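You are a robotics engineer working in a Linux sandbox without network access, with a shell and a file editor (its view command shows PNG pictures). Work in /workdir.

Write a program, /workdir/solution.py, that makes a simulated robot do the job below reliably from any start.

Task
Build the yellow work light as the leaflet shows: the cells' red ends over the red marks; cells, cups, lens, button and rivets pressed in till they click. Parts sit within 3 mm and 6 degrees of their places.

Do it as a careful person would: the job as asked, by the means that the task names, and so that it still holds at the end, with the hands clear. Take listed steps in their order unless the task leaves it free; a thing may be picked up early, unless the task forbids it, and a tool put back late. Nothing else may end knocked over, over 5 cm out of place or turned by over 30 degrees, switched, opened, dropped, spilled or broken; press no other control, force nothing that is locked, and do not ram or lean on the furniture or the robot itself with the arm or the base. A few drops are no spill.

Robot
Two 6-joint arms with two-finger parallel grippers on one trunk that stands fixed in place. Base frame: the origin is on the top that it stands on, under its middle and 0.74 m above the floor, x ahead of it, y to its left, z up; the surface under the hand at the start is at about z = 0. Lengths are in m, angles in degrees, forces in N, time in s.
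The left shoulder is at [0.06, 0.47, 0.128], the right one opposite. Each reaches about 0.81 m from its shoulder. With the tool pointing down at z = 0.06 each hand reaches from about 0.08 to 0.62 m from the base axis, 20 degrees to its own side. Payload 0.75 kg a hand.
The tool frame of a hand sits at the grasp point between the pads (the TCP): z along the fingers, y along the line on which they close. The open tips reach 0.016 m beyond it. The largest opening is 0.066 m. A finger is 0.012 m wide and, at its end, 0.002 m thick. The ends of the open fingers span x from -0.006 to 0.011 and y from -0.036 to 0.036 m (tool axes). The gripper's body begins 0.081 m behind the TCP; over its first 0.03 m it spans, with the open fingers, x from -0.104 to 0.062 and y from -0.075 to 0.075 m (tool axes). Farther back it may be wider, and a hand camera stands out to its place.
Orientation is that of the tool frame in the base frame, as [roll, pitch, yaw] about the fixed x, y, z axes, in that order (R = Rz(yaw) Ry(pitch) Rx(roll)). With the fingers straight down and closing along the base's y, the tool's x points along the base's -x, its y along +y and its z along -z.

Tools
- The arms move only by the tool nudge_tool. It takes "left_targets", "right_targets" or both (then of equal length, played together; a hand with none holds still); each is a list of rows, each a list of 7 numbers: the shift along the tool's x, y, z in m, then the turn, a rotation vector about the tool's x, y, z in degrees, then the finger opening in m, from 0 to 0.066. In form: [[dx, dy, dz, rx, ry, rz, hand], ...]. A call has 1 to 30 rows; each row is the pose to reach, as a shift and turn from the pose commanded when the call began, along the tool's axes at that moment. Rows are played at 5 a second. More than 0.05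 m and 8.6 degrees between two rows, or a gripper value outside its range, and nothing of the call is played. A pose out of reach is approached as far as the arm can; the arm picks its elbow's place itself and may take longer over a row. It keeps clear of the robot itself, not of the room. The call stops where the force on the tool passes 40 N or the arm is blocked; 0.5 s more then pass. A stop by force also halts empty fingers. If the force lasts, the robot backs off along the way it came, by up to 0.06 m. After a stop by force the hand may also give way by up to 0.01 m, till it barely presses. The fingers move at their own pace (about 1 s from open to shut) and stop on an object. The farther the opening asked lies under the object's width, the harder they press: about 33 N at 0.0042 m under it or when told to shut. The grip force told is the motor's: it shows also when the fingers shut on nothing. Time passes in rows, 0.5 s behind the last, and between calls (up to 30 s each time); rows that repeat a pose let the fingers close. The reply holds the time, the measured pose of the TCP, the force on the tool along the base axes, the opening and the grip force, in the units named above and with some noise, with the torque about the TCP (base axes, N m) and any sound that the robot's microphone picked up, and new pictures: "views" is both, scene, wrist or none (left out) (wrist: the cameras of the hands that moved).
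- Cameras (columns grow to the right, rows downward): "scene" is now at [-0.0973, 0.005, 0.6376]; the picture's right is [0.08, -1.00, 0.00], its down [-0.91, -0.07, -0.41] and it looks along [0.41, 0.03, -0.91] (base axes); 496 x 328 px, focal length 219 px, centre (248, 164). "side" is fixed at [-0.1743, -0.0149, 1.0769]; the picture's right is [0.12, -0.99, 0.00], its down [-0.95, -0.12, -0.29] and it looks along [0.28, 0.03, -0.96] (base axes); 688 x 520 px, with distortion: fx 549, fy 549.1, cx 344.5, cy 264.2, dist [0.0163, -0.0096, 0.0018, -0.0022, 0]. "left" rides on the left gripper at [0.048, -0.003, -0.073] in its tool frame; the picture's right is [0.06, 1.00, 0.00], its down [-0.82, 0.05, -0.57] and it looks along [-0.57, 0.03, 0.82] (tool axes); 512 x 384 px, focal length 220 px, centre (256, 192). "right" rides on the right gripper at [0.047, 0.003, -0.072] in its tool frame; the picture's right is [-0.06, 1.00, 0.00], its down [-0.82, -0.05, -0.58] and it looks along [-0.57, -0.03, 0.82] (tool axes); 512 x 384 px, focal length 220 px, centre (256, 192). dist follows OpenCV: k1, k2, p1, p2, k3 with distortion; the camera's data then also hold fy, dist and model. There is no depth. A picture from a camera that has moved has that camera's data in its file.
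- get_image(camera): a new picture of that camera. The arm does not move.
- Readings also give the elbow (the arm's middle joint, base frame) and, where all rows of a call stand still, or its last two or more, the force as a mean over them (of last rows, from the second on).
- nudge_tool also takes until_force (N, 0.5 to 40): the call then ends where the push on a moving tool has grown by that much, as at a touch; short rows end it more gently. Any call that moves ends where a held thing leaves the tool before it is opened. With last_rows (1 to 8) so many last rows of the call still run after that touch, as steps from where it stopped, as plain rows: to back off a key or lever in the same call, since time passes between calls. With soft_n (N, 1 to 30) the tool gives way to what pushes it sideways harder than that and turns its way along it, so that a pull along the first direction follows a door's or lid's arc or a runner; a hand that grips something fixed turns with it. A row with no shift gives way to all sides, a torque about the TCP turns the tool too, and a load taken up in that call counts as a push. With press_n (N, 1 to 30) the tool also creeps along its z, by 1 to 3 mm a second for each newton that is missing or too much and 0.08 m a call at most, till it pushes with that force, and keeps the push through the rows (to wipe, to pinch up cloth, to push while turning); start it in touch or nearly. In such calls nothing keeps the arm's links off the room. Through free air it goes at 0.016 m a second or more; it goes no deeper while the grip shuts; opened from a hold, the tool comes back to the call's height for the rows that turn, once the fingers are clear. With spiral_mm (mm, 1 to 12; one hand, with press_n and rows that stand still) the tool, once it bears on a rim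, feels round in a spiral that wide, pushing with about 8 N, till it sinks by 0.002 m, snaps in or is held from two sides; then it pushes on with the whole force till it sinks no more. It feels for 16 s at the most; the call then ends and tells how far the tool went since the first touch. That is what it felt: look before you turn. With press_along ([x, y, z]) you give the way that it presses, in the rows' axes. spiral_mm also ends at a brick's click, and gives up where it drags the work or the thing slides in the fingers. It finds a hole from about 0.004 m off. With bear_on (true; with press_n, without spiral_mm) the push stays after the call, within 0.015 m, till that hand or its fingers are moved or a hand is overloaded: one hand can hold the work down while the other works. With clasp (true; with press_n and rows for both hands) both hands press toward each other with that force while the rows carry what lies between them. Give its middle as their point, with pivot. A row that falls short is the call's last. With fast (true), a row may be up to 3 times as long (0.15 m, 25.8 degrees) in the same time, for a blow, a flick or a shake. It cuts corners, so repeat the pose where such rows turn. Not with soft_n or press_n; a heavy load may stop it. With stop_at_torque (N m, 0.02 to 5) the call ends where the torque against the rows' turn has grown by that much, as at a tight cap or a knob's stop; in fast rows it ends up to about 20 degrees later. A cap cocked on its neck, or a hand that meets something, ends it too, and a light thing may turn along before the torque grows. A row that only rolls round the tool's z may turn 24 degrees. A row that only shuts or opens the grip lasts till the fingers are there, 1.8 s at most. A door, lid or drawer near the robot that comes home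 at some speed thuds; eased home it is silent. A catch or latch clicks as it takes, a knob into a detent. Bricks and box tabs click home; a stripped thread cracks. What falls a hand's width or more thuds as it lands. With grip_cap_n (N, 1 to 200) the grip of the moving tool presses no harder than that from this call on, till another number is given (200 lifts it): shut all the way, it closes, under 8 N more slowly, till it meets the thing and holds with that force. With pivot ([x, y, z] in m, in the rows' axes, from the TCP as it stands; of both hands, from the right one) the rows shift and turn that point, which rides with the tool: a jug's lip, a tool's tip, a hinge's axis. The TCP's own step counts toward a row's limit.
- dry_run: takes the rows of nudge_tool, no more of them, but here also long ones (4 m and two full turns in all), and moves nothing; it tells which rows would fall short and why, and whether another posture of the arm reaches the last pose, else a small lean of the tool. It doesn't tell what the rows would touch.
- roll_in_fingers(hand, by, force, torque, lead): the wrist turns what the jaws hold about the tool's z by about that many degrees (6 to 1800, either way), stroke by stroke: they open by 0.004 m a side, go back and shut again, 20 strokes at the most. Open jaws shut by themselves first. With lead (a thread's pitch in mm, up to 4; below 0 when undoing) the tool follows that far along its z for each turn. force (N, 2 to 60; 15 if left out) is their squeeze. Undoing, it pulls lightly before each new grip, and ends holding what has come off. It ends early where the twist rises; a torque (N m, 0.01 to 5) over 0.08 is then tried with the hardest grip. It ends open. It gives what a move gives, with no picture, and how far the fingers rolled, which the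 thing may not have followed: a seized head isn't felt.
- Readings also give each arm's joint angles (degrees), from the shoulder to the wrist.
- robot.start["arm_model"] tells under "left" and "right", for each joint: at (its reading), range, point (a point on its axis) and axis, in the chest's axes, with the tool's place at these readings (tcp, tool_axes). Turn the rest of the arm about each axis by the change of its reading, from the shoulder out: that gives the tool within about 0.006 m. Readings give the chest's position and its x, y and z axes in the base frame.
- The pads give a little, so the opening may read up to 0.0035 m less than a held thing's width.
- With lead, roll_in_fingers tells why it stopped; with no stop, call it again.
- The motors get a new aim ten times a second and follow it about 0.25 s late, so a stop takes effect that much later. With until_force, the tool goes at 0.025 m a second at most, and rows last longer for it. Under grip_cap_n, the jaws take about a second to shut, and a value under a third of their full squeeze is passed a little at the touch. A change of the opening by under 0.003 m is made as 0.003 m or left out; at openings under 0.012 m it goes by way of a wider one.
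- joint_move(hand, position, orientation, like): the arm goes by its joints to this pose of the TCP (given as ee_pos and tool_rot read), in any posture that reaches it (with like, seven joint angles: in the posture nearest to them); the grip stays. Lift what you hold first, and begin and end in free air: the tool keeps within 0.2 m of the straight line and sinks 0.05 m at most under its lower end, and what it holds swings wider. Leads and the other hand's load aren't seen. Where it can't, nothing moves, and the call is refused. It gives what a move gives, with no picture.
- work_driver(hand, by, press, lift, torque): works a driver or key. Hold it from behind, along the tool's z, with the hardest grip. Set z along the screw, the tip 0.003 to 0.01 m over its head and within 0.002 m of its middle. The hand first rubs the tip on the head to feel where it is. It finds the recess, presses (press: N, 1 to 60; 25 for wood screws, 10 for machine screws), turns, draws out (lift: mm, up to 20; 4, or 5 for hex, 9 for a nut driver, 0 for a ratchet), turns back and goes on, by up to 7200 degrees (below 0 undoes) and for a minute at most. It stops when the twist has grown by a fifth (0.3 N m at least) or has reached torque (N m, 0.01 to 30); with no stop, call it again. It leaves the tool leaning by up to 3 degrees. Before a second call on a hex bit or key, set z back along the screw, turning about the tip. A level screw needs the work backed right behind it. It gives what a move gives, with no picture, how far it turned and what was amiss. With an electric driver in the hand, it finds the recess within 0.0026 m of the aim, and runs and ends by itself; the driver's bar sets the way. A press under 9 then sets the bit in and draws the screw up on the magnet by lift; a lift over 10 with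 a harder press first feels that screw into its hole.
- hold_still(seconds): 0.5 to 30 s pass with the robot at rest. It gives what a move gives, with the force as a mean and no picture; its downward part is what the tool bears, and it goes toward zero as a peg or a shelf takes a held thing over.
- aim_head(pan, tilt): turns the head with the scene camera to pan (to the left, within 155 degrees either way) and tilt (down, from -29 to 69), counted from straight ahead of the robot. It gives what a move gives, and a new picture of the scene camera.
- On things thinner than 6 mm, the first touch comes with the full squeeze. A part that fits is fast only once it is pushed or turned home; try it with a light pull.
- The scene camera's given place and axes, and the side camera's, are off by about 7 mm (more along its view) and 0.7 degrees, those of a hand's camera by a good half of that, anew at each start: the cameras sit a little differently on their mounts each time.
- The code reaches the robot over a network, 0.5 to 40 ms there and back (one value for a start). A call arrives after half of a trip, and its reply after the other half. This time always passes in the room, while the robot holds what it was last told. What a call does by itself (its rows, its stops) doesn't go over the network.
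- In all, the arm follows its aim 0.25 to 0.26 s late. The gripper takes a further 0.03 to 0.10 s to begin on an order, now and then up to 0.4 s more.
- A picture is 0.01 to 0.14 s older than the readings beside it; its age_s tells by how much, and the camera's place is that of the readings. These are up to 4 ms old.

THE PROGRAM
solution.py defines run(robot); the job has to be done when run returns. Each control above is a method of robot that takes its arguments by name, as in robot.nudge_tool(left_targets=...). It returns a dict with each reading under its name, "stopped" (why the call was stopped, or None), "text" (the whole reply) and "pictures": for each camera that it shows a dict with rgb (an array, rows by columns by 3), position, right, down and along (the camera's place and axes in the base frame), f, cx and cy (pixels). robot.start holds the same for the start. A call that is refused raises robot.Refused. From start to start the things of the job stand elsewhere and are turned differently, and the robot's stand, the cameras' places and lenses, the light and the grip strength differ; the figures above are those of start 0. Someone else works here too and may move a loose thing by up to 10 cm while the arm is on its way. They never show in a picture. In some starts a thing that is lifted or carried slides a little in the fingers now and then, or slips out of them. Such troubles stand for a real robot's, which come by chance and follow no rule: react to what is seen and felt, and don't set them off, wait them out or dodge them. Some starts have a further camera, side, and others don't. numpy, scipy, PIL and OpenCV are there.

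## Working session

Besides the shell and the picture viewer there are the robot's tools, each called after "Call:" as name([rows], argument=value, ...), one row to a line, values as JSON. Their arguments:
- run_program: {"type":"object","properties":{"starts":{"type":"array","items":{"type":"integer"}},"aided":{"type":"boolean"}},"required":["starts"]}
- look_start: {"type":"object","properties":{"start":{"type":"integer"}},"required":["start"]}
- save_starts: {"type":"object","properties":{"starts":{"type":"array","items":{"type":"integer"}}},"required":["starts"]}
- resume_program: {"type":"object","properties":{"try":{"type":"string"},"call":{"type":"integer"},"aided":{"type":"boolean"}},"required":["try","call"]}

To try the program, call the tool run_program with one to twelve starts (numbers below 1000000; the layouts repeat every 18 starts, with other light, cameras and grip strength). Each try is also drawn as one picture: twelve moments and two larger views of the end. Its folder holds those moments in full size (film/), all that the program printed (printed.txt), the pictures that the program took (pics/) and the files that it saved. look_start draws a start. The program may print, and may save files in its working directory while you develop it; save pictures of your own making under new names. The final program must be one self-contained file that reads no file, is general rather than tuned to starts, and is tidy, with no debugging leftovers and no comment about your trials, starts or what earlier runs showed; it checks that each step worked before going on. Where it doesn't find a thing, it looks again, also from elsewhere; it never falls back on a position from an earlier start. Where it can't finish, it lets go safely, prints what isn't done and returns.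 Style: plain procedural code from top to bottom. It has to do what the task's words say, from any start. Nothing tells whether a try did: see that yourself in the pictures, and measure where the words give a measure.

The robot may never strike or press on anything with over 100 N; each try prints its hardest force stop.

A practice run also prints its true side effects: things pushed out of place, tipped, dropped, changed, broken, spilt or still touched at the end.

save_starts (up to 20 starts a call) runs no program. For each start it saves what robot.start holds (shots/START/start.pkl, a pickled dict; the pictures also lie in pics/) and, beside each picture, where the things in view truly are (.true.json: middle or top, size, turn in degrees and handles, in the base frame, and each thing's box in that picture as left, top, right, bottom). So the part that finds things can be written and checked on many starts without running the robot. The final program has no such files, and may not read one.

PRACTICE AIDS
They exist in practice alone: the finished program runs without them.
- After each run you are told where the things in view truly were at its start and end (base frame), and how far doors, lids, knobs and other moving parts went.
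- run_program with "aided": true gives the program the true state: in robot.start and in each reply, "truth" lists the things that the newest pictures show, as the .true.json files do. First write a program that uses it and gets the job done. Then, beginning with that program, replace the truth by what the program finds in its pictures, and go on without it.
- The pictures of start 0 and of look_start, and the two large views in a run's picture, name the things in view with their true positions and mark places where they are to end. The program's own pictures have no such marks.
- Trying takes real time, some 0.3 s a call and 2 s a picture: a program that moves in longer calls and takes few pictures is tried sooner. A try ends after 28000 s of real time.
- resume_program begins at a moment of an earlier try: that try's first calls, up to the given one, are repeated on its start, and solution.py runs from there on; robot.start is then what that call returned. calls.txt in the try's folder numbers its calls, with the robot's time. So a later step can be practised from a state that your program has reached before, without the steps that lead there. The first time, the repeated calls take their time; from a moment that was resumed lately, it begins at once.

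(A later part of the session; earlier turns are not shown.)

```bash
cd /workdir && cat src/45_room* src/47_moves* src/50_survey*
```

```text
# ---------------------------------------------------------------------------------------------
# Keeping clear of things
# ---------------------------------------------------------------------------------------------

FINGER = np.array([(x, y, 16.2 - depth) for depth in (0, 3, 6, 10, 14, 19, 25, 32, 40, 50, 62, 76)
                   for x in np.linspace(-1.5 - 0.36 * depth, 8.5 + 0.21 * depth, 3 + depth // 20)
                   for y in np.linspace(0.1 * depth, 1.6 + 0.42 * depth, 2 + depth // 30)])
BODY = np.array([(x, y, -81) for x in np.linspace(-104, 62, 11) for y in np.linspace(-75, 75, 10)]
                + [(x, y, -111) for x in (-104, -20, 62) for y in (-75, -25, 25, 75)]
                + [(x, y, z) for x, z in ((48, -72), (65, -60), (78, -79), (65, -100)) for y in (-24, -8, 8, 24)]
                + [(x, y, z) for x in (-45, 45) for y in (-45, 45) for z in (-160, -230)])

# The robot's mast and arm bases, and the table beyond the work area on the right.
FIXTURES = [shape([cone(0, 0, 0, 20, 55, 55, "black")] + [cone(-0.3 * z, 0, z, z + 30, 36, 36, "black") for z in range(0, 400, 30)], 50),
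            shape([box(-200, 900, -900, -570, 0, 120, "mat")], 500)]
FIXTURES += [shape([cone(x, y, 0, 25, 108, 108, "black"), cone(x, y, 25, 170, 65, 65, "black")], 50) for x, y, _ in SHOULDERS.values()]
LEAFLET, LEAFLET_LEAN = shape([box(0, 100, -212, 212, 0, 300, "white")], 500), turn(y=28)
WALL = shape([box(185, 300, -900, 900, 0, 900, "white")], 500)
ROUGH = 15


def hand_points(opening):
    return np.vstack([BODY] + [finger_points(FINGER, side, opening) for side in SIDES])


@cache
def skin(kind):
    """Points all over the space that a part takes up."""
    solid = SHAPES[kind]
    low, high = np.minimum(solid["low"], 0), solid["high"]
    points = np.stack(np.meshgrid(*(np.linspace(a, b, int((b - a) / 12) + 3) for a, b in zip(low, high))), -1).reshape(-1, 3)
    points = points[np.any((points == low) | (points == high), axis=1)]
    if not len(solid["boxes"]):
        points[:, :2] /= np.maximum(np.linalg.norm(points[:, :2], axis=1, keepdims=True) / high[0], 1)
    return points


def corners(solid, margin=0):
    low, high = solid["low"] - margin, solid["high"] + margin
    return np.array([(x, y, z) for x in (low[0], high[0]) for y in (low[1], high[1]) for z in (low[2], high[2])])


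def obstacles(job, *left_out):
    """What is in the way: each shape, the pose that leads into its axes, and how far off it may be."""
    found = [(solid, np.eye(4), doubt) for solid, doubt in zip(FIXTURES, (14, 0, 0, 0))]
    found += [(LEAFLET, inv(job["leaflet"] @ LEAFLET_LEAN), 8), (WALL, inv(job["leaflet"]), 8)]
    return found + [(shape_of(thing), inv(thing["pose"]), 0 if thing["sure"] else ROUGH) for thing in job["things"]
                    if not any(thing is other for other in left_out)]


def shape_of(thing):
    return thing.get("shape") or SHAPES[thing["kind"]]


def distances(solid, points):
    """How far points lie outside a shape; below zero inside it."""
    x, y, z0, z1, r0, r1 = solid["cones"].T
    beside = np.hypot(points[:, :1] - x, points[:, 1:2] - y) - np.maximum(r0, r1)
    above = np.maximum(z0 - points[:, 2:], points[:, 2:] - z1)
    gaps = np.concatenate([np.dstack([beside, above, np.full_like(above, -99)]),
                           np.maximum(solid["boxes"][:, :3] - points[:, None], points[:, None] - solid["boxes"][:, 3:])], axis=1)
    return (np.linalg.norm(np.maximum(gaps, 0), axis=2) + np.minimum(gaps.max(axis=2), 0)).min(axis=1)


def clearance(things, points, enough):
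    """The least gap between the points and the obstacles, up to `enough`."""
    least = enough
    for solid, into, doubt in things:
        local, reach = apply(into, points), max(least, 0) + doubt
        near = np.all((local > solid["low"] - reach) & (local < solid["high"] + reach), axis=1)
        if near.any():
            least = min(least, distances(solid, local[near]).min() - doubt)
    return least


def ground_gaps(obstacle, points):
    """How far points lie from the ground that an obstacle takes up."""
    solid, into, _ = obstacle
    local = apply(into, points)
    if len(solid["cones"]) and not len(solid["boxes"]):
        return distances(solid, local.reshape(-1, 3)).reshape(points.shape[:-1])
    return np.linalg.norm(np.maximum(np.maximum(solid["low"] - local, local - solid["high"]), 0), axis=-1)


# ---------------------------------------------------------------------------------------------
# Moving the hands
# ---------------------------------------------------------------------------------------------

def raised(pose, height):
    return shift(z=height) @ pose


def moving_points(arm):
    points = hand_points(max(arm["opening"], arm["grip"]))
    return np.vstack([points, apply(arm["hold"], skin(arm["held"]["kind"]))]) if arm["held"] else points


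def free_move(job, arm, aims):
    """Plays rows through free air."""
    reply = play(job, arm, aims)
    if reply["stopped"]:
        raise Trouble(reply["stopped"])
    arm["adrift"] |= bool(np.any(abs(arm["aim"] - arm["joints"] - lead(arm["joints"], 0)) > SLACK + 0.9))


def within_reach(arm, pose):
    """Draws a pose toward the shoulder as far as it takes to keep the elbow bent."""
    inward = unit((SHOULDERS[arm["hand"]] - apply(pose, (0, 0, -WRIST_TO_TCP))) * (1, 1, 0))
    for _ in range(30):
        if joints_for(arm, pose)[2] > LOWEST[2] + 1:
            break
        pose = shift(*3 * inward) @ pose
    return pose


def route(arm, start, goal, points, level, bow):
    """Poses across the table, swung about the shoulder and bowed aside, with the lowest point above `level`."""
    ends = [within_reach(arm, raised(pose, max(0, level - apply(pose, points)[:, 2].min()))) for pose in (start, goal)]
    first, last = (joints_for(arm, pose) for pose in ends)
    lows = [apply(pose, points)[:, 2].min() for pose in ends]
    count = int(max((np.linalg.norm(goal[:3, 3] - start[:3, 3]) + np.linalg.norm(bow)) / 18, abs(last - first).max() / 10)) + 3
    poses = []
    for part in np.linspace(0, 1, count):
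        pose = forward(arm["hand"], first + (last - first) * part + arm["offsets"])
        lift = np.interp(part, (0, 1), lows) - apply(pose, points)[:, 2].min()
        poses.append(within_reach(arm, shift(*np.multiply(bow, np.sin(np.pi * part)), lift) @ pose))
    return poses


def find_route(job, arm, goal, margin):
    """The lowest clear way to above the goal, as joint angles, or None."""
    start, points, around = tool(arm), moving_points(arm), []
    for solid, into, doubt in obstacles(job, arm["held"]):
        ends = min(clearance([(solid, into, doubt)], apply(raised(pose, 100), points), margin + 2) for pose in (start, goal))
        around.append((solid, into, doubt - (margin + 2 - ends)))
    bows = [(0, 0)] + [(size * np.cos(a), size * np.sin(a)) for size in (50, 110) for a in np.arange(4) * np.pi / 2]
    for bow in bows:
        for level in (16, 30, 45, 60, 75, 100, 150) if bow == (0, 0) else (75, 130):
            poses = route(arm, start, raised(goal, 10), points, max(level, margin), bow)
            way = [joints_for(arm, pose) for pose in poses]
            if all(in_range(q, -2) for q in way) and abs(np.diff(way, axis=0)).max() < 40 and clearance(
                    around, np.vstack([apply(pose, points) for pose in poses[1:-1]]), margin) >= margin:
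                return way
    return None


def travel(job, arm, goal, margin=14, easing=0.4):
    """Goes up, across, and straight down to the goal."""
    if arm["adrift"]:
        rise(job, arm, 15)
        reset_aim(job, arm)
    way = find_route(job, arm, goal, margin)
    if way is None:
        raise Trouble("no clear way")
    across = [q + lead(q, -DOWNWARD) for q in way]
    top = forward(arm["hand"], way[-1] + arm["offsets"])[2, 3] - goal[2, 3]
    down = [q + lead(q, DOWNWARD) for q in plumb_line(arm, goal, top)[::-1]]
    arm.update(bias=np.zeros(6), sides=DOWNWARD)
    free_move(job, arm, glide(arm["hand"], [arm["aim"], across[0]], 0.8) + glide(arm["hand"], across, 0.7)
              + glide(arm["hand"], across[-1:] + down, easing))
    check_hold(arm)


def plumb_line(arm, pose, height):
    """The joint angles along the way from a pose straight up."""
    return [joints_for(arm, within_reach(arm, raised(pose, z))) for z in np.linspace(0, height, int(height / 10) + 2)]


def aim_at(arm, q):
    """The aims that bring the joints to these angles, going on as they last came down."""
    return q + lead(q, arm["sides"]) + arm["bias"]


def run_up(job, arm, goal):
    """Backs every joint off and brings it slowly onto a pose in free air, learning how far short it stays."""
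    end, above = plumb_line(arm, goal, 7)
    arm["sides"] = np.sign(end - above + RUN_UP / 5)
    run, aim = end - above + arm["sides"] * abs(RUN_UP), aim_at(arm, end)
    back = end - run + lead(end, -arm["sides"]) + arm["bias"]
    free_move(job, arm, [back] * 2 + [aim - run * part for part in (1, 0.72, 0.46, 0.25, 0.1, 0.02, 0)])
    arm["bias"] = np.clip(arm["bias"] + 0.7 * (end - arm["joints"]), -1.5, 1.5)


def align(job, arm, goal, point, tolerance):
    """Comes onto a pose again and again, till a point of the tool is right over its place."""
    for attempt in range(6):
        miss = apply(tool(arm), point) - apply(goal, point)
        twist = np.linalg.norm(step_between(goal, tool(arm))[3:])
        if max(np.linalg.norm(miss[:2]), abs(miss[2]) / 4, twist * 1.4) < tolerance + 0.08 * attempt ** 2:
            return
        run_up(job, arm, goal)
    raise Trouble("the arm does not come onto its pose")


def height_over(arm, goal):
    return tool(arm)[2, 3] - goal[2, 3]


def sink(job, arm, goal):
    """Goes straight down to the goal in short steps, for as long as the tool follows."""
    lag, clicks = 0.0, job["clicks"]
    while height_over(arm, goal) > 0.8:
        before = height_over(arm, goal)
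        level = max(before - 6, 0) - lag
        start, end = arm["aim"], aim_at(arm, joints_for(arm, within_reach(arm, raised(goal, level))))
        reply = play(job, arm, [start + (end - start) * part for part in (0.4, 0.72, 0.92, 1)])
        lag = np.clip(0.7 * (height_over(arm, goal) - level), -1, 1.5)
        if reply["stopped"] or job["clicks"] > clicks or before - height_over(arm, goal) < 0.8:
            break


def rise(job, arm, height):
    """Goes straight up from where the tool is, each joint first taking up its slack."""
    line = plumb_line(arm, tool(arm), max(height, 5))
    line = [q + lead(q, np.clip((line[1] - line[0]) / 0.2, -1, 1)) for q in line]
    free_move(job, arm, line[:1] + glide(arm["hand"], line, 0.8, 0.5))


def set_grip(job, arm, opening):
    arm["grip"] = float(np.clip(opening, 0, 66))
    play(job, arm, [arm["aim"]] * 2)


def holding(arm):
    return abs(arm["opening"] + 1.5 - GRIPS[arm["held"]["kind"]]["width"]) < 4.5


def check_hold(arm):
    if arm["held"] and not holding(arm):
        raise Trouble("the %s is not in the fingers" % arm["held"]["kind"])


def park(job, arm):
    home = shift(290, 1.06 * SHOULDERS[arm["hand"]][1], 260) @ turn(y=180)
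    if np.linalg.norm(tool(arm)[:3, 3] - home[:3, 3]) > 40:
        travel(job, arm, home, easing=0.8)


# ---------------------------------------------------------------------------------------------
# Searching the whole table
# ---------------------------------------------------------------------------------------------

CELL, MAP_HEIGHT = 2.0, 8.0
MAP = np.stack(np.meshgrid(np.arange(-90, 690, CELL), np.arange(-560, 620, CELL), [MAP_HEIGHT], indexing="ij"), -1)[:, :, 0]

# What to look for, from large to small: length, width, the height at which it shows, and the
# least match that counts.
FOOTPRINTS = {
    "back": (210, 60, 10, 0.4), "front": (214, 70, 17, 0.35), "stand": (180, 80, 6, 0.4), "strip": (144, 48, 8, 0.4),
    "lens": (142, 37, 8, 0.3), "cell": (65, 18, 9, 0.3), "button": (17, 17, 9, 0.2), "switch": (36, 36, 6, 0.15),
    "cup": (31, 31, 11, 0.2), "rivet": (13, 13, 6, 0.12),
}


def hide(view, points):
    """Leaves out of a picture what lies within the outline of these points."""
    local = apply(inv(view["pose"]), points)
    if local[:, 2].min() > 20:
        cv2.fillConvexPoly(view["open"], cv2.convexHull(np.int32(np.clip(project(view, local), -5000, 5000))), 0)


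def table_maps(view):
    """The table as seen from straight above: where it is in sight, and how much each spot looks like each thing."""
    local = apply(inv(view["pose"]), MAP)
    pixels = project(view, local)
    sight = np.float32((local[..., 2] > 50) & (local[..., 2] < 5.5 * view["f"]) & (sample(view["open"], pixels) > 0.99))
    features = sample(view["features"], pixels)
    for spread in (0.09, 0.05):
        mat = sight * np.exp(-((features / np.float32([4 * spread, spread, spread])) ** 2).sum(axis=2))
        features -= cv2.blur(features * mat[..., None], (51, 51)) / (cv2.blur(mat, (51, 51))[..., None] + 0.01)
    bright, warm, green = features.transpose(2, 0, 1)
    coloured = np.maximum(ramp(warm, 0.35, 0.6), ramp(abs(green), 0.08, 0.18))
    other = np.maximum(np.maximum(ramp(warm, 0.025, 0.09), ramp(abs(bright - 0.05), 0.15, 0.4)), coloured)
    plain = other * (1 - coloured)
    square = np.ones((11, 11))
    seen = np.zeros_like(sight)
    bare = cv2.findNonZero(cv2.morphologyEx(np.uint8(sight * (other < 0.5)), cv2.MORPH_OPEN, square))
    if bare is not None:
        cv2.fillConvexPoly(seen, cv2.convexHull(bare), 1)
    seen = cv2.erode(seen, np.ones((5, 5))) * sight
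    maps = {
        "leaflet": other * sight, "mat": (1 - other) * sight,
        "back": ramp(warm, 0.4, 0.7),
        "front": ramp(-bright, 0.35, 0.6),
        "stand": plain * ramp(-bright, -0.2, -0.05) * ramp(bright, -0.7, -0.5),
        "strip": plain * ramp(bright + warm, -0.1, 0.7),
        "lens": plain * ramp(bright, -0.1, 0.02),
        "cell": np.maximum(ramp(green, 0.08, 0.2) * ramp(bright, -0.7, -0.5), ramp(warm, 0.4, 0.7) * ramp(-green, 0.05, 0.15)),
        "button": ramp(warm, 0.35, 1.0),
        "switch": np.maximum(ramp(green, 0.05, 0.15), ramp(-bright, 0.3, 0.6)),
        "cup": plain * ramp(cv2.morphologyEx(bright, cv2.MORPH_GRADIENT, square), 0.1, 0.5),
        "rivet": (1 - coloured) * ramp(warm, 0.0, 0.08) * ramp(cv2.morphologyEx(bright, cv2.MORPH_TOPHAT, square), 0.03, 0.3) * ramp(bright, -0.05, 0.15),
    }
    return seen, {kind: np.float32(image) for kind, image in maps.items()}


def patch(along, across, length, width):
    """Which spots lie on a footprint: a round one if it is as long as wide."""
    if length == width:
        return np.float32(np.hypot(along, across) <= length / 2)
    return np.float32((abs(along) <= length / 2) & (abs(across) <= width / 2))


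def best_match(images, kernels):
    """The best place on the map for one kernel to each image; the kernels are keyed by their heading."""
    best = (-np.inf, None, None)
    for yaw, pair in kernels.items():
        scores = sum(cv2.filter2D(image, -1, kernel, borderType=cv2.BORDER_CONSTANT) for image, kernel in zip(images, pair))
        if scores.max() > best[0]:
            best = (scores.max(), MAP.reshape(-1, 3)[scores.argmax()], yaw)
    return best


def kernel_axes(size, yaw):
    x, y = np.meshgrid(*[np.arange(-(size // 4), size // 4 + 1) * CELL] * 2, indexing="ij")
    return x * np.cos(yaw * RAD) + y * np.sin(yaw * RAD), y * np.cos(yaw * RAD) - x * np.sin(yaw * RAD)


def on_level(view, point, height):
    """The point of that height which the camera sees in line with this one."""
    eye = view["pose"][:3, 3]
    return eye + (point - eye) * (height - eye[2]) / (point[2] - eye[2])


def find_leaflet(view):
    """The middle of the leaflet's foot, with x pointing away from the robot."""
    _, maps = table_maps(view)
    kernels = {}
    for yaw in np.arange(-15, 15.1, 1.5):
        along, across = kernel_axes(500, yaw)
        sheet, before = patch(along - 6, across, 12, 420), patch(along + 6, across, 12, 420)
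        beside = patch(along - 6, abs(across) - 226, 12, 26)
        kernels[yaw] = (sheet / sheet.sum(), 0.7 * before / before.sum() + 0.3 * beside / beside.sum())
    score, point, yaw = best_match((maps["leaflet"], maps["mat"]), kernels)
    return flat(*on_level(view, point, 0)[:2], yaw) if score > 1.35 else None


def find_things(view, wanted, refuted, stands):
    """The kinds and rough places of up to so many things of each kind, except where they proved not to be."""
    seen, maps = table_maps(view)
    free, stand, found = seen.copy(), np.zeros_like(seen), []
    for known in stands:
        stand = patch(*apply(inv(known["pose"]), MAP).transpose(2, 0, 1)[:2], 192, 92)
    for kind, point in refuted:
        maps[kind] *= np.linalg.norm(MAP[..., :2] - point, axis=2) > 22
    for kind, (length, width, height, least) in FOOTPRINTS.items():
        kernels = {}
        for yaw in range(0, 180, 6) if length > width else (0,):
            along, across = kernel_axes(length + 40, yaw)
            inside = patch(along, across, length, width)
            ring = patch(along, across, length + 20, width + 20) - patch(along, across, length + 4, width + 4)
            kernels[yaw] = (inside / inside.sum(), -0.7 * ring / ring.sum())
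        for _ in range(wanted[kind]):
            usable = free if kind in ("cell", "button", "switch", "rivet") else free * (1 - stand)
            score, point, yaw = best_match((maps[kind] * usable, np.maximum(maps[kind] * usable, 0.4 * (1 - seen))), kernels)
            if score < least:
                break
            found.append({"kind": kind, "pose": flat(*on_level(view, point, height)[:2], yaw) @ lying(kind), "sure": False})
            along, across, _ = apply(inv(flat(*point[:2], yaw)), MAP).transpose(2, 0, 1)
            cover = patch(along, across, length + 12, width + 12)
            if kind in ("back", "front"):
                beyond = patch(along, across, length + 70, width + 12) * cv2.dilate(np.float32(maps[kind] > 0.5), np.ones((5, 5)))
                cover = np.maximum(cover, beyond)
            stand, free = (cover, free) if kind == "stand" else (stand, free * (1 - cover))
    return found


def cube(middle, *half):
    return middle + np.array([(i, j, k) for i in SIDES for j in SIDES for k in SIDES]) * half


def hide_room(job, view):
    """Leaves out of a picture the leaflet, the wall and the robot."""
    hide(view, apply(job["leaflet"], [(x, 214 * side, z) for x, z in ((-3, 0), (150, 270), (195, 0)) for side in SIDES]))
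    for y in range(-750, 750, 150):
        hide(view, apply(job["leaflet"], cube((290, y + 75, 0), 105, 76, 0)))
    hide(view, np.vstack([cube((0, 0, 5), 55, 55, 5), cube((-150, 0, 400), 25, 25, 1)]))
    for hand, arm in job["arms"].items():
        shoulder, wrist, a = SHOULDERS[hand], apply(tool(arm), (0, 0, -WRIST_TO_TCP)), np.arange(0, 360, 30) * RAD
        foot = [np.c_[shoulder[0] + 108 * np.cos(a), shoulder[1] + 108 * np.sin(a), z + 0 * a] for z in (0, 20)]
        hide(view, np.vstack(foot + [cube(shoulder, 35), cube(shoulder - (120, 0, 90), 45)]))
        hide(view, np.vstack([cube(shoulder, 30), cube(arm["elbow"], 30)]))
        hide(view, np.vstack([cube(wrist, 40), cube(arm["elbow"], 40)]))
        hide(view, apply(tool(arm), cube((-20, 0, -90), 85, 80, 110)))


def take_stock(job, view):
    """Adds to the known things those missing ones that a picture shows."""
    hide_room(job, view)
    for thing in job["things"]:
        if thing["kind"] != "stand":
            hide(view, apply(thing["pose"], corners(shape_of(thing), 8)))
    wanted = {kind: count - len(things_of(job, kind)) for kind, count in job["left"].items()}
    job["things"] += find_things(view, wanted, job["refuted"], things_of(job, "stand"))


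def things_of(job, kind):
    return [thing for thing in job["things"] if thing["kind"] == kind]


def scene_view(job, pan, tilt):
    picture = call(job, "aim_head", pan=pan, tilt=tilt)["pictures"]["scene"]
    return make_view(picture, shift(*job["bias"]) @ given_pose(picture))


def survey(job, kind):
    """Looks the table over with the head's camera, turning it till a thing of this kind is known."""
    for arm in job["arms"].values():
        park(job, arm)
    for pan, tilt in ((0, 66), (20, 60), (-20, 60), (45, 62), (-45, 62), (0, 52)):
        view = scene_view(job, pan, tilt)
        if not job["leaflet seen"]:
            leaflet = find_leaflet(view)
            if leaflet is None:
                continue
            job["leaflet"], job["leaflet seen"] = leaflet, True
        take_stock(job, view)
        if things_of(job, kind):
            return
```

```bash
cd /workdir && cat src/60_look* src/70_plan*
```

```text
# ---------------------------------------------------------------------------------------------
# Close looks with a hand's camera
# ---------------------------------------------------------------------------------------------

REACHES = (6, 4, 3, 2.5, 2, 2)
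ROUND = ("cup", "button")


def nominal_mount(hand):
    side = np.sign(SHOULDERS[hand][1])
    right, along = unit(np.array([0.0595 * side, 0.998, 0])), unit(np.array([-0.574, 0.0343 * side, 0.818]))
    mount = shift(47.5, -3 * side, -72.5)
    mount[:3, :3] = Rotation.from_matrix(np.array([right, np.cross(along, right), along]).T).as_matrix()
    return mount


def look(job, arm):
    picture = play(job, arm, [arm["aim"]], views="wrist")["pictures"][arm["hand"]]
    view = make_view(picture, tool(arm) @ arm["mount"])
    hide_fingers(view, arm["mount"], arm["opening"])
    arm["optics"] = {key: view[key] for key in ("f", "centre", "open")}
    if arm["held"]:
        arm["held"]["pose"] = tool(arm) @ arm["hold"]
    return dict(view, picture=picture)


def neighbours(job, thing):
    return [(shape_of(other), other["pose"]) for other in job["things"] if other is not thing and other["sure"]
            and np.linalg.norm(other["pose"][:2, 3] - thing["pose"][:2, 3]) < 45 + reach_of(other) + reach_of(thing)]


def reach_of(thing):
    return FOOTPRINTS[thing["kind"]][0] / 2


def on_light(job, kind, pose):
    x, y, z = apply(inv(job["back"]["pose"]), pose[:3, 3])
    return kind not in ("back", "stand") and job["back"]["sure"] and abs(x) < 105 and abs(y) < 28 and z > 8


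def resting(job, kind, pose):
    """The belief that a thing rests on the table, the stand or the light, about where the pose puts it."""
    if on_light(job, kind, pose):
        return belief(pose, (6, 6, 3, 3, 3, 5 if len(SHAPES[kind]["boxes"]) else 0.1), pose)
    foot = pose @ inv(lying(kind))
    gap = min([np.linalg.norm(np.maximum(abs(apply(inv(stand["pose"]), foot[:3, 3])[:2]) - (90, 40), 0))
               for stand in things_of(job, "stand") if kind != "stand"], default=99)
    leaning = kind == "cell" and gap < 33
    level = flat(foot[0, 3], foot[1, 3], heading(foot[:, 0]), 6 if gap == 0 else 2 * leaning)
    spread = (20, 20, 2.5 if gap < 10 or leaning else 0.15 if kind == "lens" else 1, 0.5, 8 if leaning else 0.5, 0.1 if kind in ROUND else 15)
    return belief(level @ lying(kind), spread, level)


def search_turns(job, thing, radius):
    """By which angles a thing may be turned from how it is thought to lie."""
    kind = thing["kind"]
    if kind in ROUND or radius < 20 or on_light(job, kind, thing["pose"]):
        return (0,)
    circle = 180 if kind in ("switch", "lens") else 360
    if radius > 50 or kind in ("switch", "rivet"):
        return range(0, circle, 6 if reach_of(thing) > 50 else 15)
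    return [flip + yaw for flip in range(0, 180 if thing["sure"] else circle, 180) for yaw in (0, -4, 4, -8, 8)]


def best_fit(job, view, thing, radius):
    """Seeks a thing within `radius` of where it is thought to be."""
    kind, solid, others = thing["kind"], shape_of(thing), neighbours(job, thing)
    view = dict(view, open=view["open"].copy())
    for twin in things_of(job, kind):
        if twin is not thing and twin["sure"] and (radius > 50 or not thing["sure"]):
            hide(view, apply(twin["pose"], skin(kind)))
    pixels = int(radius * view["f"] / np.linalg.norm(thing["pose"][:3, 3] - view["pose"][:3, 3])) + 2
    starts = [slide(view, solid, footing(thing) @ turn(z=yaw) @ lying(kind), pixels, others)
              for yaw in search_turns(job, thing, radius)]
    fits = []
    for _, pose in sorted(starts, key=lambda start: -start[0])[:3]:
        level, certainty = resting(job, kind, pose)
        fits.append(refine(view, solid, pose, (shift(*(thing["pose"] - level)[:2, 3]) @ level, certainty), others, REACHES))
    return max(fits, key=lambda fit: fit["score"] * np.sqrt(fit["count"]))


def locate(job, view, thing, radius):
    """Sets a thing's pose from a picture, and tells whether it was found there."""
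    fit = best_fit(job, view, thing, radius)
    found = fit["score"] > (0.48 if reach_of(thing) > 30 else 0.55) and fit["count"] > 9
    if found:
        thing.update(pose=fit["pose"], sure=True, certainty=fit["certainty"])
    return found


def in_sight(view, thing):
    """The share of a thing that lies in the open part of a picture."""
    local = apply(inv(view["pose"]) @ thing["pose"], skin(thing["kind"]))
    return np.mean(sample(view["open"], project(view, local)) * (local[:, 2] > 30) * (np.linalg.norm(local, axis=1) < 330))


def locate_around(job, view, point):
    """Finds the things near a point that are known only roughly."""
    for thing in sorted(job["things"], key=lambda thing: -reach_of(thing)):
        near = np.linalg.norm(thing["pose"][:2, 3] - point[:2]) < 130 + reach_of(thing)
        if near and not thing["sure"] and in_sight(view, thing) > (0.5 if reach_of(thing) > 50 else 0.9):
            locate(job, view, thing, 28)


def viewpoints(job, arm, point, distance, leans, margin=12):
    """The clear poses from which the camera sees a point from above, with their joint angles and leans."""
    points, around, found = moving_points(arm), obstacles(job, arm["held"]), []
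    for lean, roll in leans:
        for yaw in range(0, 360, 30):
            pose = shift(*point) @ turn(z=yaw) @ turn(y=180 - lean) @ turn(x=roll) @ shift(0.14 * distance - 47.5, 0, 72.5 - distance)
            q, swept = joints_for(arm, pose), apply(pose, points)
            if suits(arm, pose, 5) and swept[:, 2].min() > 30 + margin and clearance(around, swept, margin) >= margin:
                found.append((pose, q, np.hypot(lean, roll)))
    return found


def look_at(job, arm, thing, distance=165, margin=12):
    """Takes a picture of a thing, a long one lying across it."""
    def cost(choice):
        pose, q, lean = choice
        lengthwise = abs(pose[:3, 0] @ footing(thing)[:3, 0]) * (reach_of(thing) > 30)
        return lean / 12 + abs(q - arm["joints"])[3:].max() / 150 + abs(q[5]) / 150 + 3 * lengthwise ** 2

    for leans in (((0, 0), (15, 0), (0, -15), (0, 15)), ((30, 0), (15, -25), (15, 25), (-15, 0), (42, 0))):
        for farther in (0, 45):
            choices = viewpoints(job, arm, footing(thing)[:3, 3], distance + farther, leans, margin)
            if choices:
                travel(job, arm, min(choices, key=cost)[0], margin, 0.7)
                return look(job, arm)
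    raise Trouble("the %s cannot be looked at" % thing["kind"])


def nearer_arm(job, thing):
    return min(job["arms"].values(), key=lambda arm: np.linalg.norm(SHOULDERS[arm["hand"]] - thing["pose"][:3, 3]) - 150 * arm["known"])


def take_turn(job, arm):
    for other in job["arms"].values():
        if other is not arm:
            park(job, other)


def forget(job, thing):
    job["things"] = [other for other in job["things"] if other is not thing]


def seek(job, arm, thing):
    """Looks closely at a thing and at what lies round it, and from farther off if it is not where it was."""
    take_turn(job, arm)
    for distance, radius in ((165, 28), (215, 28), (255, 110))[:3 if thing["sure"] else 2]:
        view = look_at(job, arm, thing, distance + reach_of(thing) / 5)
        found = locate(job, view, thing, radius)
        locate_around(job, view, thing["pose"][:3, 3])
        if found:
            return radius < 50 or locate(job, look_at(job, arm, thing, 165 + reach_of(thing) / 5), thing, 28)
    return False


def inspect(job, arm, thing):
    """Makes sure of a loose thing. One that is not there is forgotten."""
    found = seek(job, arm, thing)
    if not found:
        forget(job, thing)
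        job["refuted"].append((thing["kind"], footing(thing)[:2, 3]))
    return found


def find_hold(job, arm, view):
    """Measures how the part sits in the fingers."""
    thing, prior = arm["held"], belief(tool(arm) @ arm["hold"], (2, 0.25, 1.5, 0.5, 2, 0.5), tool(arm))
    thing["pose"] = prior[0]
    others = neighbours(job, thing)
    fits = [refine(view, shape_of(thing), thing["pose"], prior, others, reaches) for reaches in (REACHES, (12, 8) + REACHES)]
    fit = max(fits, key=lambda fit: fit["score"])
    if fit["score"] > 0.4:
        thing["pose"], arm["hold"] = fit["pose"], inv(tool(arm)) @ fit["pose"]
    return fit["score"] > 0.4


# ---------------------------------------------------------------------------------------------
# Learning where an arm truly is, from pictures of the light's back
# ---------------------------------------------------------------------------------------------

def solve_arm(arm, sightings, place, spread):
    """The joints' offsets and the camera's seat that explain the sightings, and the back's place with them."""
    def mounted(x):
        return stepped(TIP, x[9:]) @ inv(TIP) @ arm["first mount"]

    def misses(x):
        eye, back = mounted(x), flat(*(place + x[:3]))
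        return np.concatenate([weights @ step_between(seen, inv(forward(arm["hand"], q + x[3:9]) @ eye) @ back)
                               for q, seen, weights in sightings] + [x / spreads])

    spreads = np.r_[spread, spread, spread / 3, 1, 1.5, 1.5, 3, 3, 3, 0.2, 0.2, 0.4, 0.5, 0.5, 0.3]
    x = least_squares(misses, least_squares(misses, np.zeros(15), method="lm").x, loss="soft_l1", f_scale=2, x_scale="jac", max_nfev=15).x
    arm["offsets"], arm["mount"] = x[3:9], mounted(x)
    return flat(*(place + x[:3])), np.sqrt(np.mean(misses(x) ** 2))


def sight_back(job, arm, view, radius, turns, heights):
    """The back's pose in a picture, without trusting the arm: as a pose, and as a sighting for solve_arm."""
    back = job["back"]
    starts = [slide(view, shape_of(back), raised(back["pose"], z) @ turn(z=yaw), radius) for yaw in turns for z in heights]
    fits = [refine(view, shape_of(back), pose, belief(pose, (30, 30, 30, 10, 10, 10)), reaches=(9, 7, 6) + REACHES)
            for _, pose in sorted(starts, key=lambda start: -start[0])[:4]]
    fit = max(fits, key=lambda fit: fit["score"] * np.sqrt(fit["count"]))
    if fit["score"] < 0.5 or fit["count"] < 40:
        return None, None
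    noise = 0.3 * np.linalg.inv(fit["certainty"] + 1e-4 * np.eye(6)) + np.diag([0.2, 0.2, 0.2, 0.05, 0.05, 0.05]) ** 2
    return fit["pose"], (arm["joints"], inv(view["pose"]) @ fit["pose"], np.linalg.inv(np.linalg.cholesky(noise)))


def spread_out(choices, count):
    """So many viewpoints whose wrists differ most, in the order of the hand's turn."""
    wrists = np.array([q[3:] * (1, 1.5, 0.35) for _, q, _ in choices])
    chosen = [int(np.linalg.norm(wrists - wrists.mean(axis=0), axis=1).argmax())]
    while len(chosen) < min(count, len(choices)):
        chosen.append(int(np.linalg.norm(wrists[:, None] - wrists[chosen], axis=2).min(axis=1).argmax()))
    return sorted((choices[number] for number in chosen), key=lambda choice: choice[1][5])


def calibrate(job, arm):
    """Tells whether the arm is known now; if not, all stays as it was."""
    back, before = job["back"], job["back"]["pose"]
    take_turn(job, arm)
    view = look_at(job, arm, back, 215, 30)
    arm["mount"] = arm["first mount"] = fit_mount(view["picture"], nominal_mount(arm["hand"]), arm["opening"])
    turns = [flip + yaw for flip in (0, 180) for yaw in (-8, -4, 0, 4, 8)]
    pose, sighting = sight_back(job, arm, look(job, arm), 64, turns, (-12, 0, 12))
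    if pose is None:
        return False
    known, spread = (before, 0.6) if back["sure"] else (pose, 100)
    place, sightings = np.r_[known[:2, 3], heading(known[:, 0])], [sighting]
    back["pose"], misfit = solve_arm(arm, sightings, place, spread)
    leans = ((0, 0), (22, 0), (-12, 0), (8, -20), (8, 20))
    for goal, _, _ in spread_out(viewpoints(job, arm, raised(back["pose"], 15)[:3, 3], 175, leans, 18), 6):
        travel(job, arm, goal, 15, 0.6)
        pose, sighting = sight_back(job, arm, look(job, arm), 36, (-3, 0, 3), (0,))
        if pose is not None:
            sightings.append(sighting)
            back["pose"], misfit = solve_arm(arm, sightings, place, spread)
    if len(sightings) >= 4 and misfit < 4:
        back["sure"] = arm["known"] = True
    else:
        back["pose"], arm["offsets"] = before, np.zeros(6)
    return arm["known"]


# ---------------------------------------------------------------------------------------------
# Choosing grips and places
# ---------------------------------------------------------------------------------------------

def grasps(kind):
    """The tool's poses in a part's axes that grip it, each with its cost."""
    grip = GRIPS[kind]
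    for lean in (0, 10, -10, 20, -20, 30, -30) + ((39, 45) if kind == "rivet" else ()):
        sine = np.sin(lean * RAD)
        for along in grip["alongs"]:
            tip = shift(along + (grip["contact"] - grip["low"]) * sine, 0, grip["low"] + 5 * abs(sine))
            for spin in range(0, 360, grip["spin"]):
                yield abs(lean) / 8 + abs(along - grip["alongs"][0]) / 15, inv(lying(kind)) @ turn(z=spin) @ tip @ turn(y=180 - lean) @ inv(TIP)


def pose_cost(arm, pose, opening, around, headroom):
    """How ill a pose suits an arm: infinite if it is out of reach or the hand would strike something."""
    if not suits(arm, pose, 4) or not suits(arm, raised(pose, headroom), 1):
        return np.inf
    q, points = joints_for(arm, pose), apply(pose, hand_points(opening))
    gap = min(clearance(around, points, 7), points[:len(BODY), 2].min() - 3)
    repeats = sum(np.linalg.norm((pose - tried)[:3] * (50, 50, 50, 1)) < 25 for tried in arm["tried"])
    awkward = max(0, 48 - q[2]) / 8 + max(0, 30 - q[4]) / 8 + abs(q[5]) / 200
    return (7 - gap) ** 2 / 5 + awkward + 1.5 * repeats if gap > -1 else np.inf


def plan(job, thing, pose, targets):
    """The best arm, grasp, opening and target for bringing a part from a pose to one of the targets."""
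    width, around = GRIPS[thing["kind"]]["width"], obstacles(job, thing)
    best = {"cost": np.inf}
    for arm in (arm for arm in job["arms"].values() if arm["known"]):
        for cost, grasp in grasps(thing["kind"]):
            if cost >= best["cost"]:
                continue
            extra, opening = min((pose_cost(arm, pose @ grasp, width + room, around, 70) + (11 - room) / 4, min(width + room, 66))
                                 for room in (11, 6))
            for target in targets if cost + extra < best["cost"] else ():
                camera = apply(target @ grasp, (60, 0, 0)) - job["back"]["pose"][:3, 3]
                total = cost + extra + min(np.linalg.norm(camera[:2]), 160) / 80
                total += pose_cost(arm, target @ grasp, width + 6, around, 45) if total < best["cost"] else 0
                if total < best["cost"]:
                    best = {"cost": total, "arm": arm, "grasp": grasp, "opening": opening, "target": target}
    return best


def seats(job, kind, seat):
    """The equal poses at which the fingers can leave a part in its seat."""
    above = job["back"]["pose"] @ raised(seat, FITS[kind]["release"])
    return [above @ turn(z=spin) for spin in range(0, 360, FITS[kind]["spin"])]


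def spines(places, length):
    """Points along the middle of a footprint, for rows of x, y and heading."""
    along = np.linspace(-length / 2, length / 2, int(length / 25) + 2)
    x, y, yaw = places.T[..., None]
    return np.dstack([x + along * np.cos(yaw * RAD), y + along * np.sin(yaw * RAD), 4 + 0 * x * along])


def from_shoulder(hand, points):
    return np.linalg.norm(points[..., :2] - SHOULDERS[hand][:2], axis=-1)


def grid(xs, ys, yaws):
    return np.stack(np.meshgrid(xs, ys, yaws), axis=-1).reshape(-1, 3).astype(float)


def choose_site(job):
    """Where to build the light so that the fewest parts have to be handled twice, and what lies in the way there."""
    back = job["back"]
    places = np.vstack([np.r_[back["pose"][:2, 3], heading(back["pose"][:, 0])],
                        grid(range(154, 400, 12), range(-156, 157, 12), range(0, 180, 15))])
    middle, ends = spines(places, 170), spines(places, 192)[:, (0, -1)]
    far = {hand: from_shoulder(hand, ends).max(axis=1) for hand in SHOULDERS}
    cost = 1.2 * (np.arange(len(places)) > 0) + np.maximum(np.minimum(*far.values()) - 480, 0) / 100
    cost += 100 * (np.maximum(*far.values()) > 690) + 100 * (np.minimum(*far.values()) > 560)
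    cost[1:] += 100 * (from_shoulder(nearer_arm(job, back)["hand"], places[1:]) > 545)
    fixed = obstacles(job, *job["things"])
    for obstacle, room in zip(fixed, (110, 60, 80, 80, 75, 60)):
        cost += np.maximum(room - ground_gaps(obstacle, middle).min(axis=1), 0) / 5
    gaps = []
    for thing in (thing for thing in job["things"] if thing is not back):
        gap = ground_gaps((shape_of(thing), inv(thing["pose"]), 0), middle).min(axis=1) - 30
        gap[0] = 99
        gaps.append((thing, gap))
        cost += (100 if thing["kind"] == "stand" else 1.1) * (gap < 14) + 0.3 * ramp(-gap, -30, -14)
        if thing["kind"] != "stand":
            cost += np.min([np.maximum(ramp(far[hand], 552, 580), ramp(from_shoulder(hand, thing["pose"][:3, 3]), 560, 600))
                            for hand in SHOULDERS], axis=0)
    best = cost.argmin()
    return flat(*places[best]), sorted(((gap[best], thing) for thing, gap in gaps if gap[best] < 40), key=lambda pair: pair[0])


def free_spots(job, thing, site):
    """Poses on the bare table, clear of the site, that suit a part which is to go there."""
    kind = thing["kind"]
    length, width = FOOTPRINTS[kind][:2]
    places = grid(range(110, 440, 20), range(-400, 401, 20), (0,) if kind in ROUND else range(0, 360, 30))
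    middle = spines(places, length - width)
    around = obstacles(job, thing) + [(SHAPES["back"], inv(site), 10)]
    gap = np.min([ground_gaps(obstacle, middle).min(axis=1) - obstacle[2] for obstacle in around], axis=0) - width / 2
    near = min(SHOULDERS, key=lambda hand: from_shoulder(hand, site[:3, 3]))
    serving = [hand for hand in SHOULDERS if hand == near or from_shoulder(hand, spines(np.array(
        [np.r_[site[:2, 3], heading(site[:, 0])]]), 192)).max() < 560]
    reach = np.min([from_shoulder(hand, places) for hand in serving], axis=0)
    fetch = from_shoulder(nearer_arm(job, thing)["hand"], places)
    cost = (np.maximum(50 - gap, 0) / 10 + np.maximum(abs(reach - 400) - 90, 0) / 15 + np.maximum(fetch - 520, 0) / 15
            + np.linalg.norm(places[:, :2] - footing(thing)[:2, 3], axis=1) / 150)
    while True:
        best = np.where(gap > 12, cost, np.inf).argmin()
        if gap[best] <= 12:
            return
        here = np.linalg.norm(places[:, :2] - places[best, :2], axis=1)
        yield [flat(*place) @ lying(kind) for place in places[(here < 1) & (gap > max(12, min(gap[best], 50) - 10))]]
        gap[here < 45] = 0


def plan_aside(job, thing, site, then=None):
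    """A plan for laying a part on a free spot, from which it can go to one of the poses `then`."""
    for _, spots in zip(range(10), free_spots(job, thing, site)):
        if then:
            onward = np.array([plan(job, thing, spot, then)["cost"] for spot in spots])
            spots = [spot for spot, cost in zip(spots, onward) if cost < min(onward.min() + 1.5, 16)]
        elif thing["kind"] not in ROUND:
            spots = sorted(spots, key=lambda spot: np.linalg.norm(step_between(thing["pose"], spot)[3:]))[:5]
        choice = plan(job, thing, thing["pose"], [spot @ turn(z=spin) for spot in spots
                                                  for spin in (range(0, 360, 45) if thing["kind"] in ROUND else (0,))])
        if choice["cost"] < np.inf:
            return choice
    return None
```

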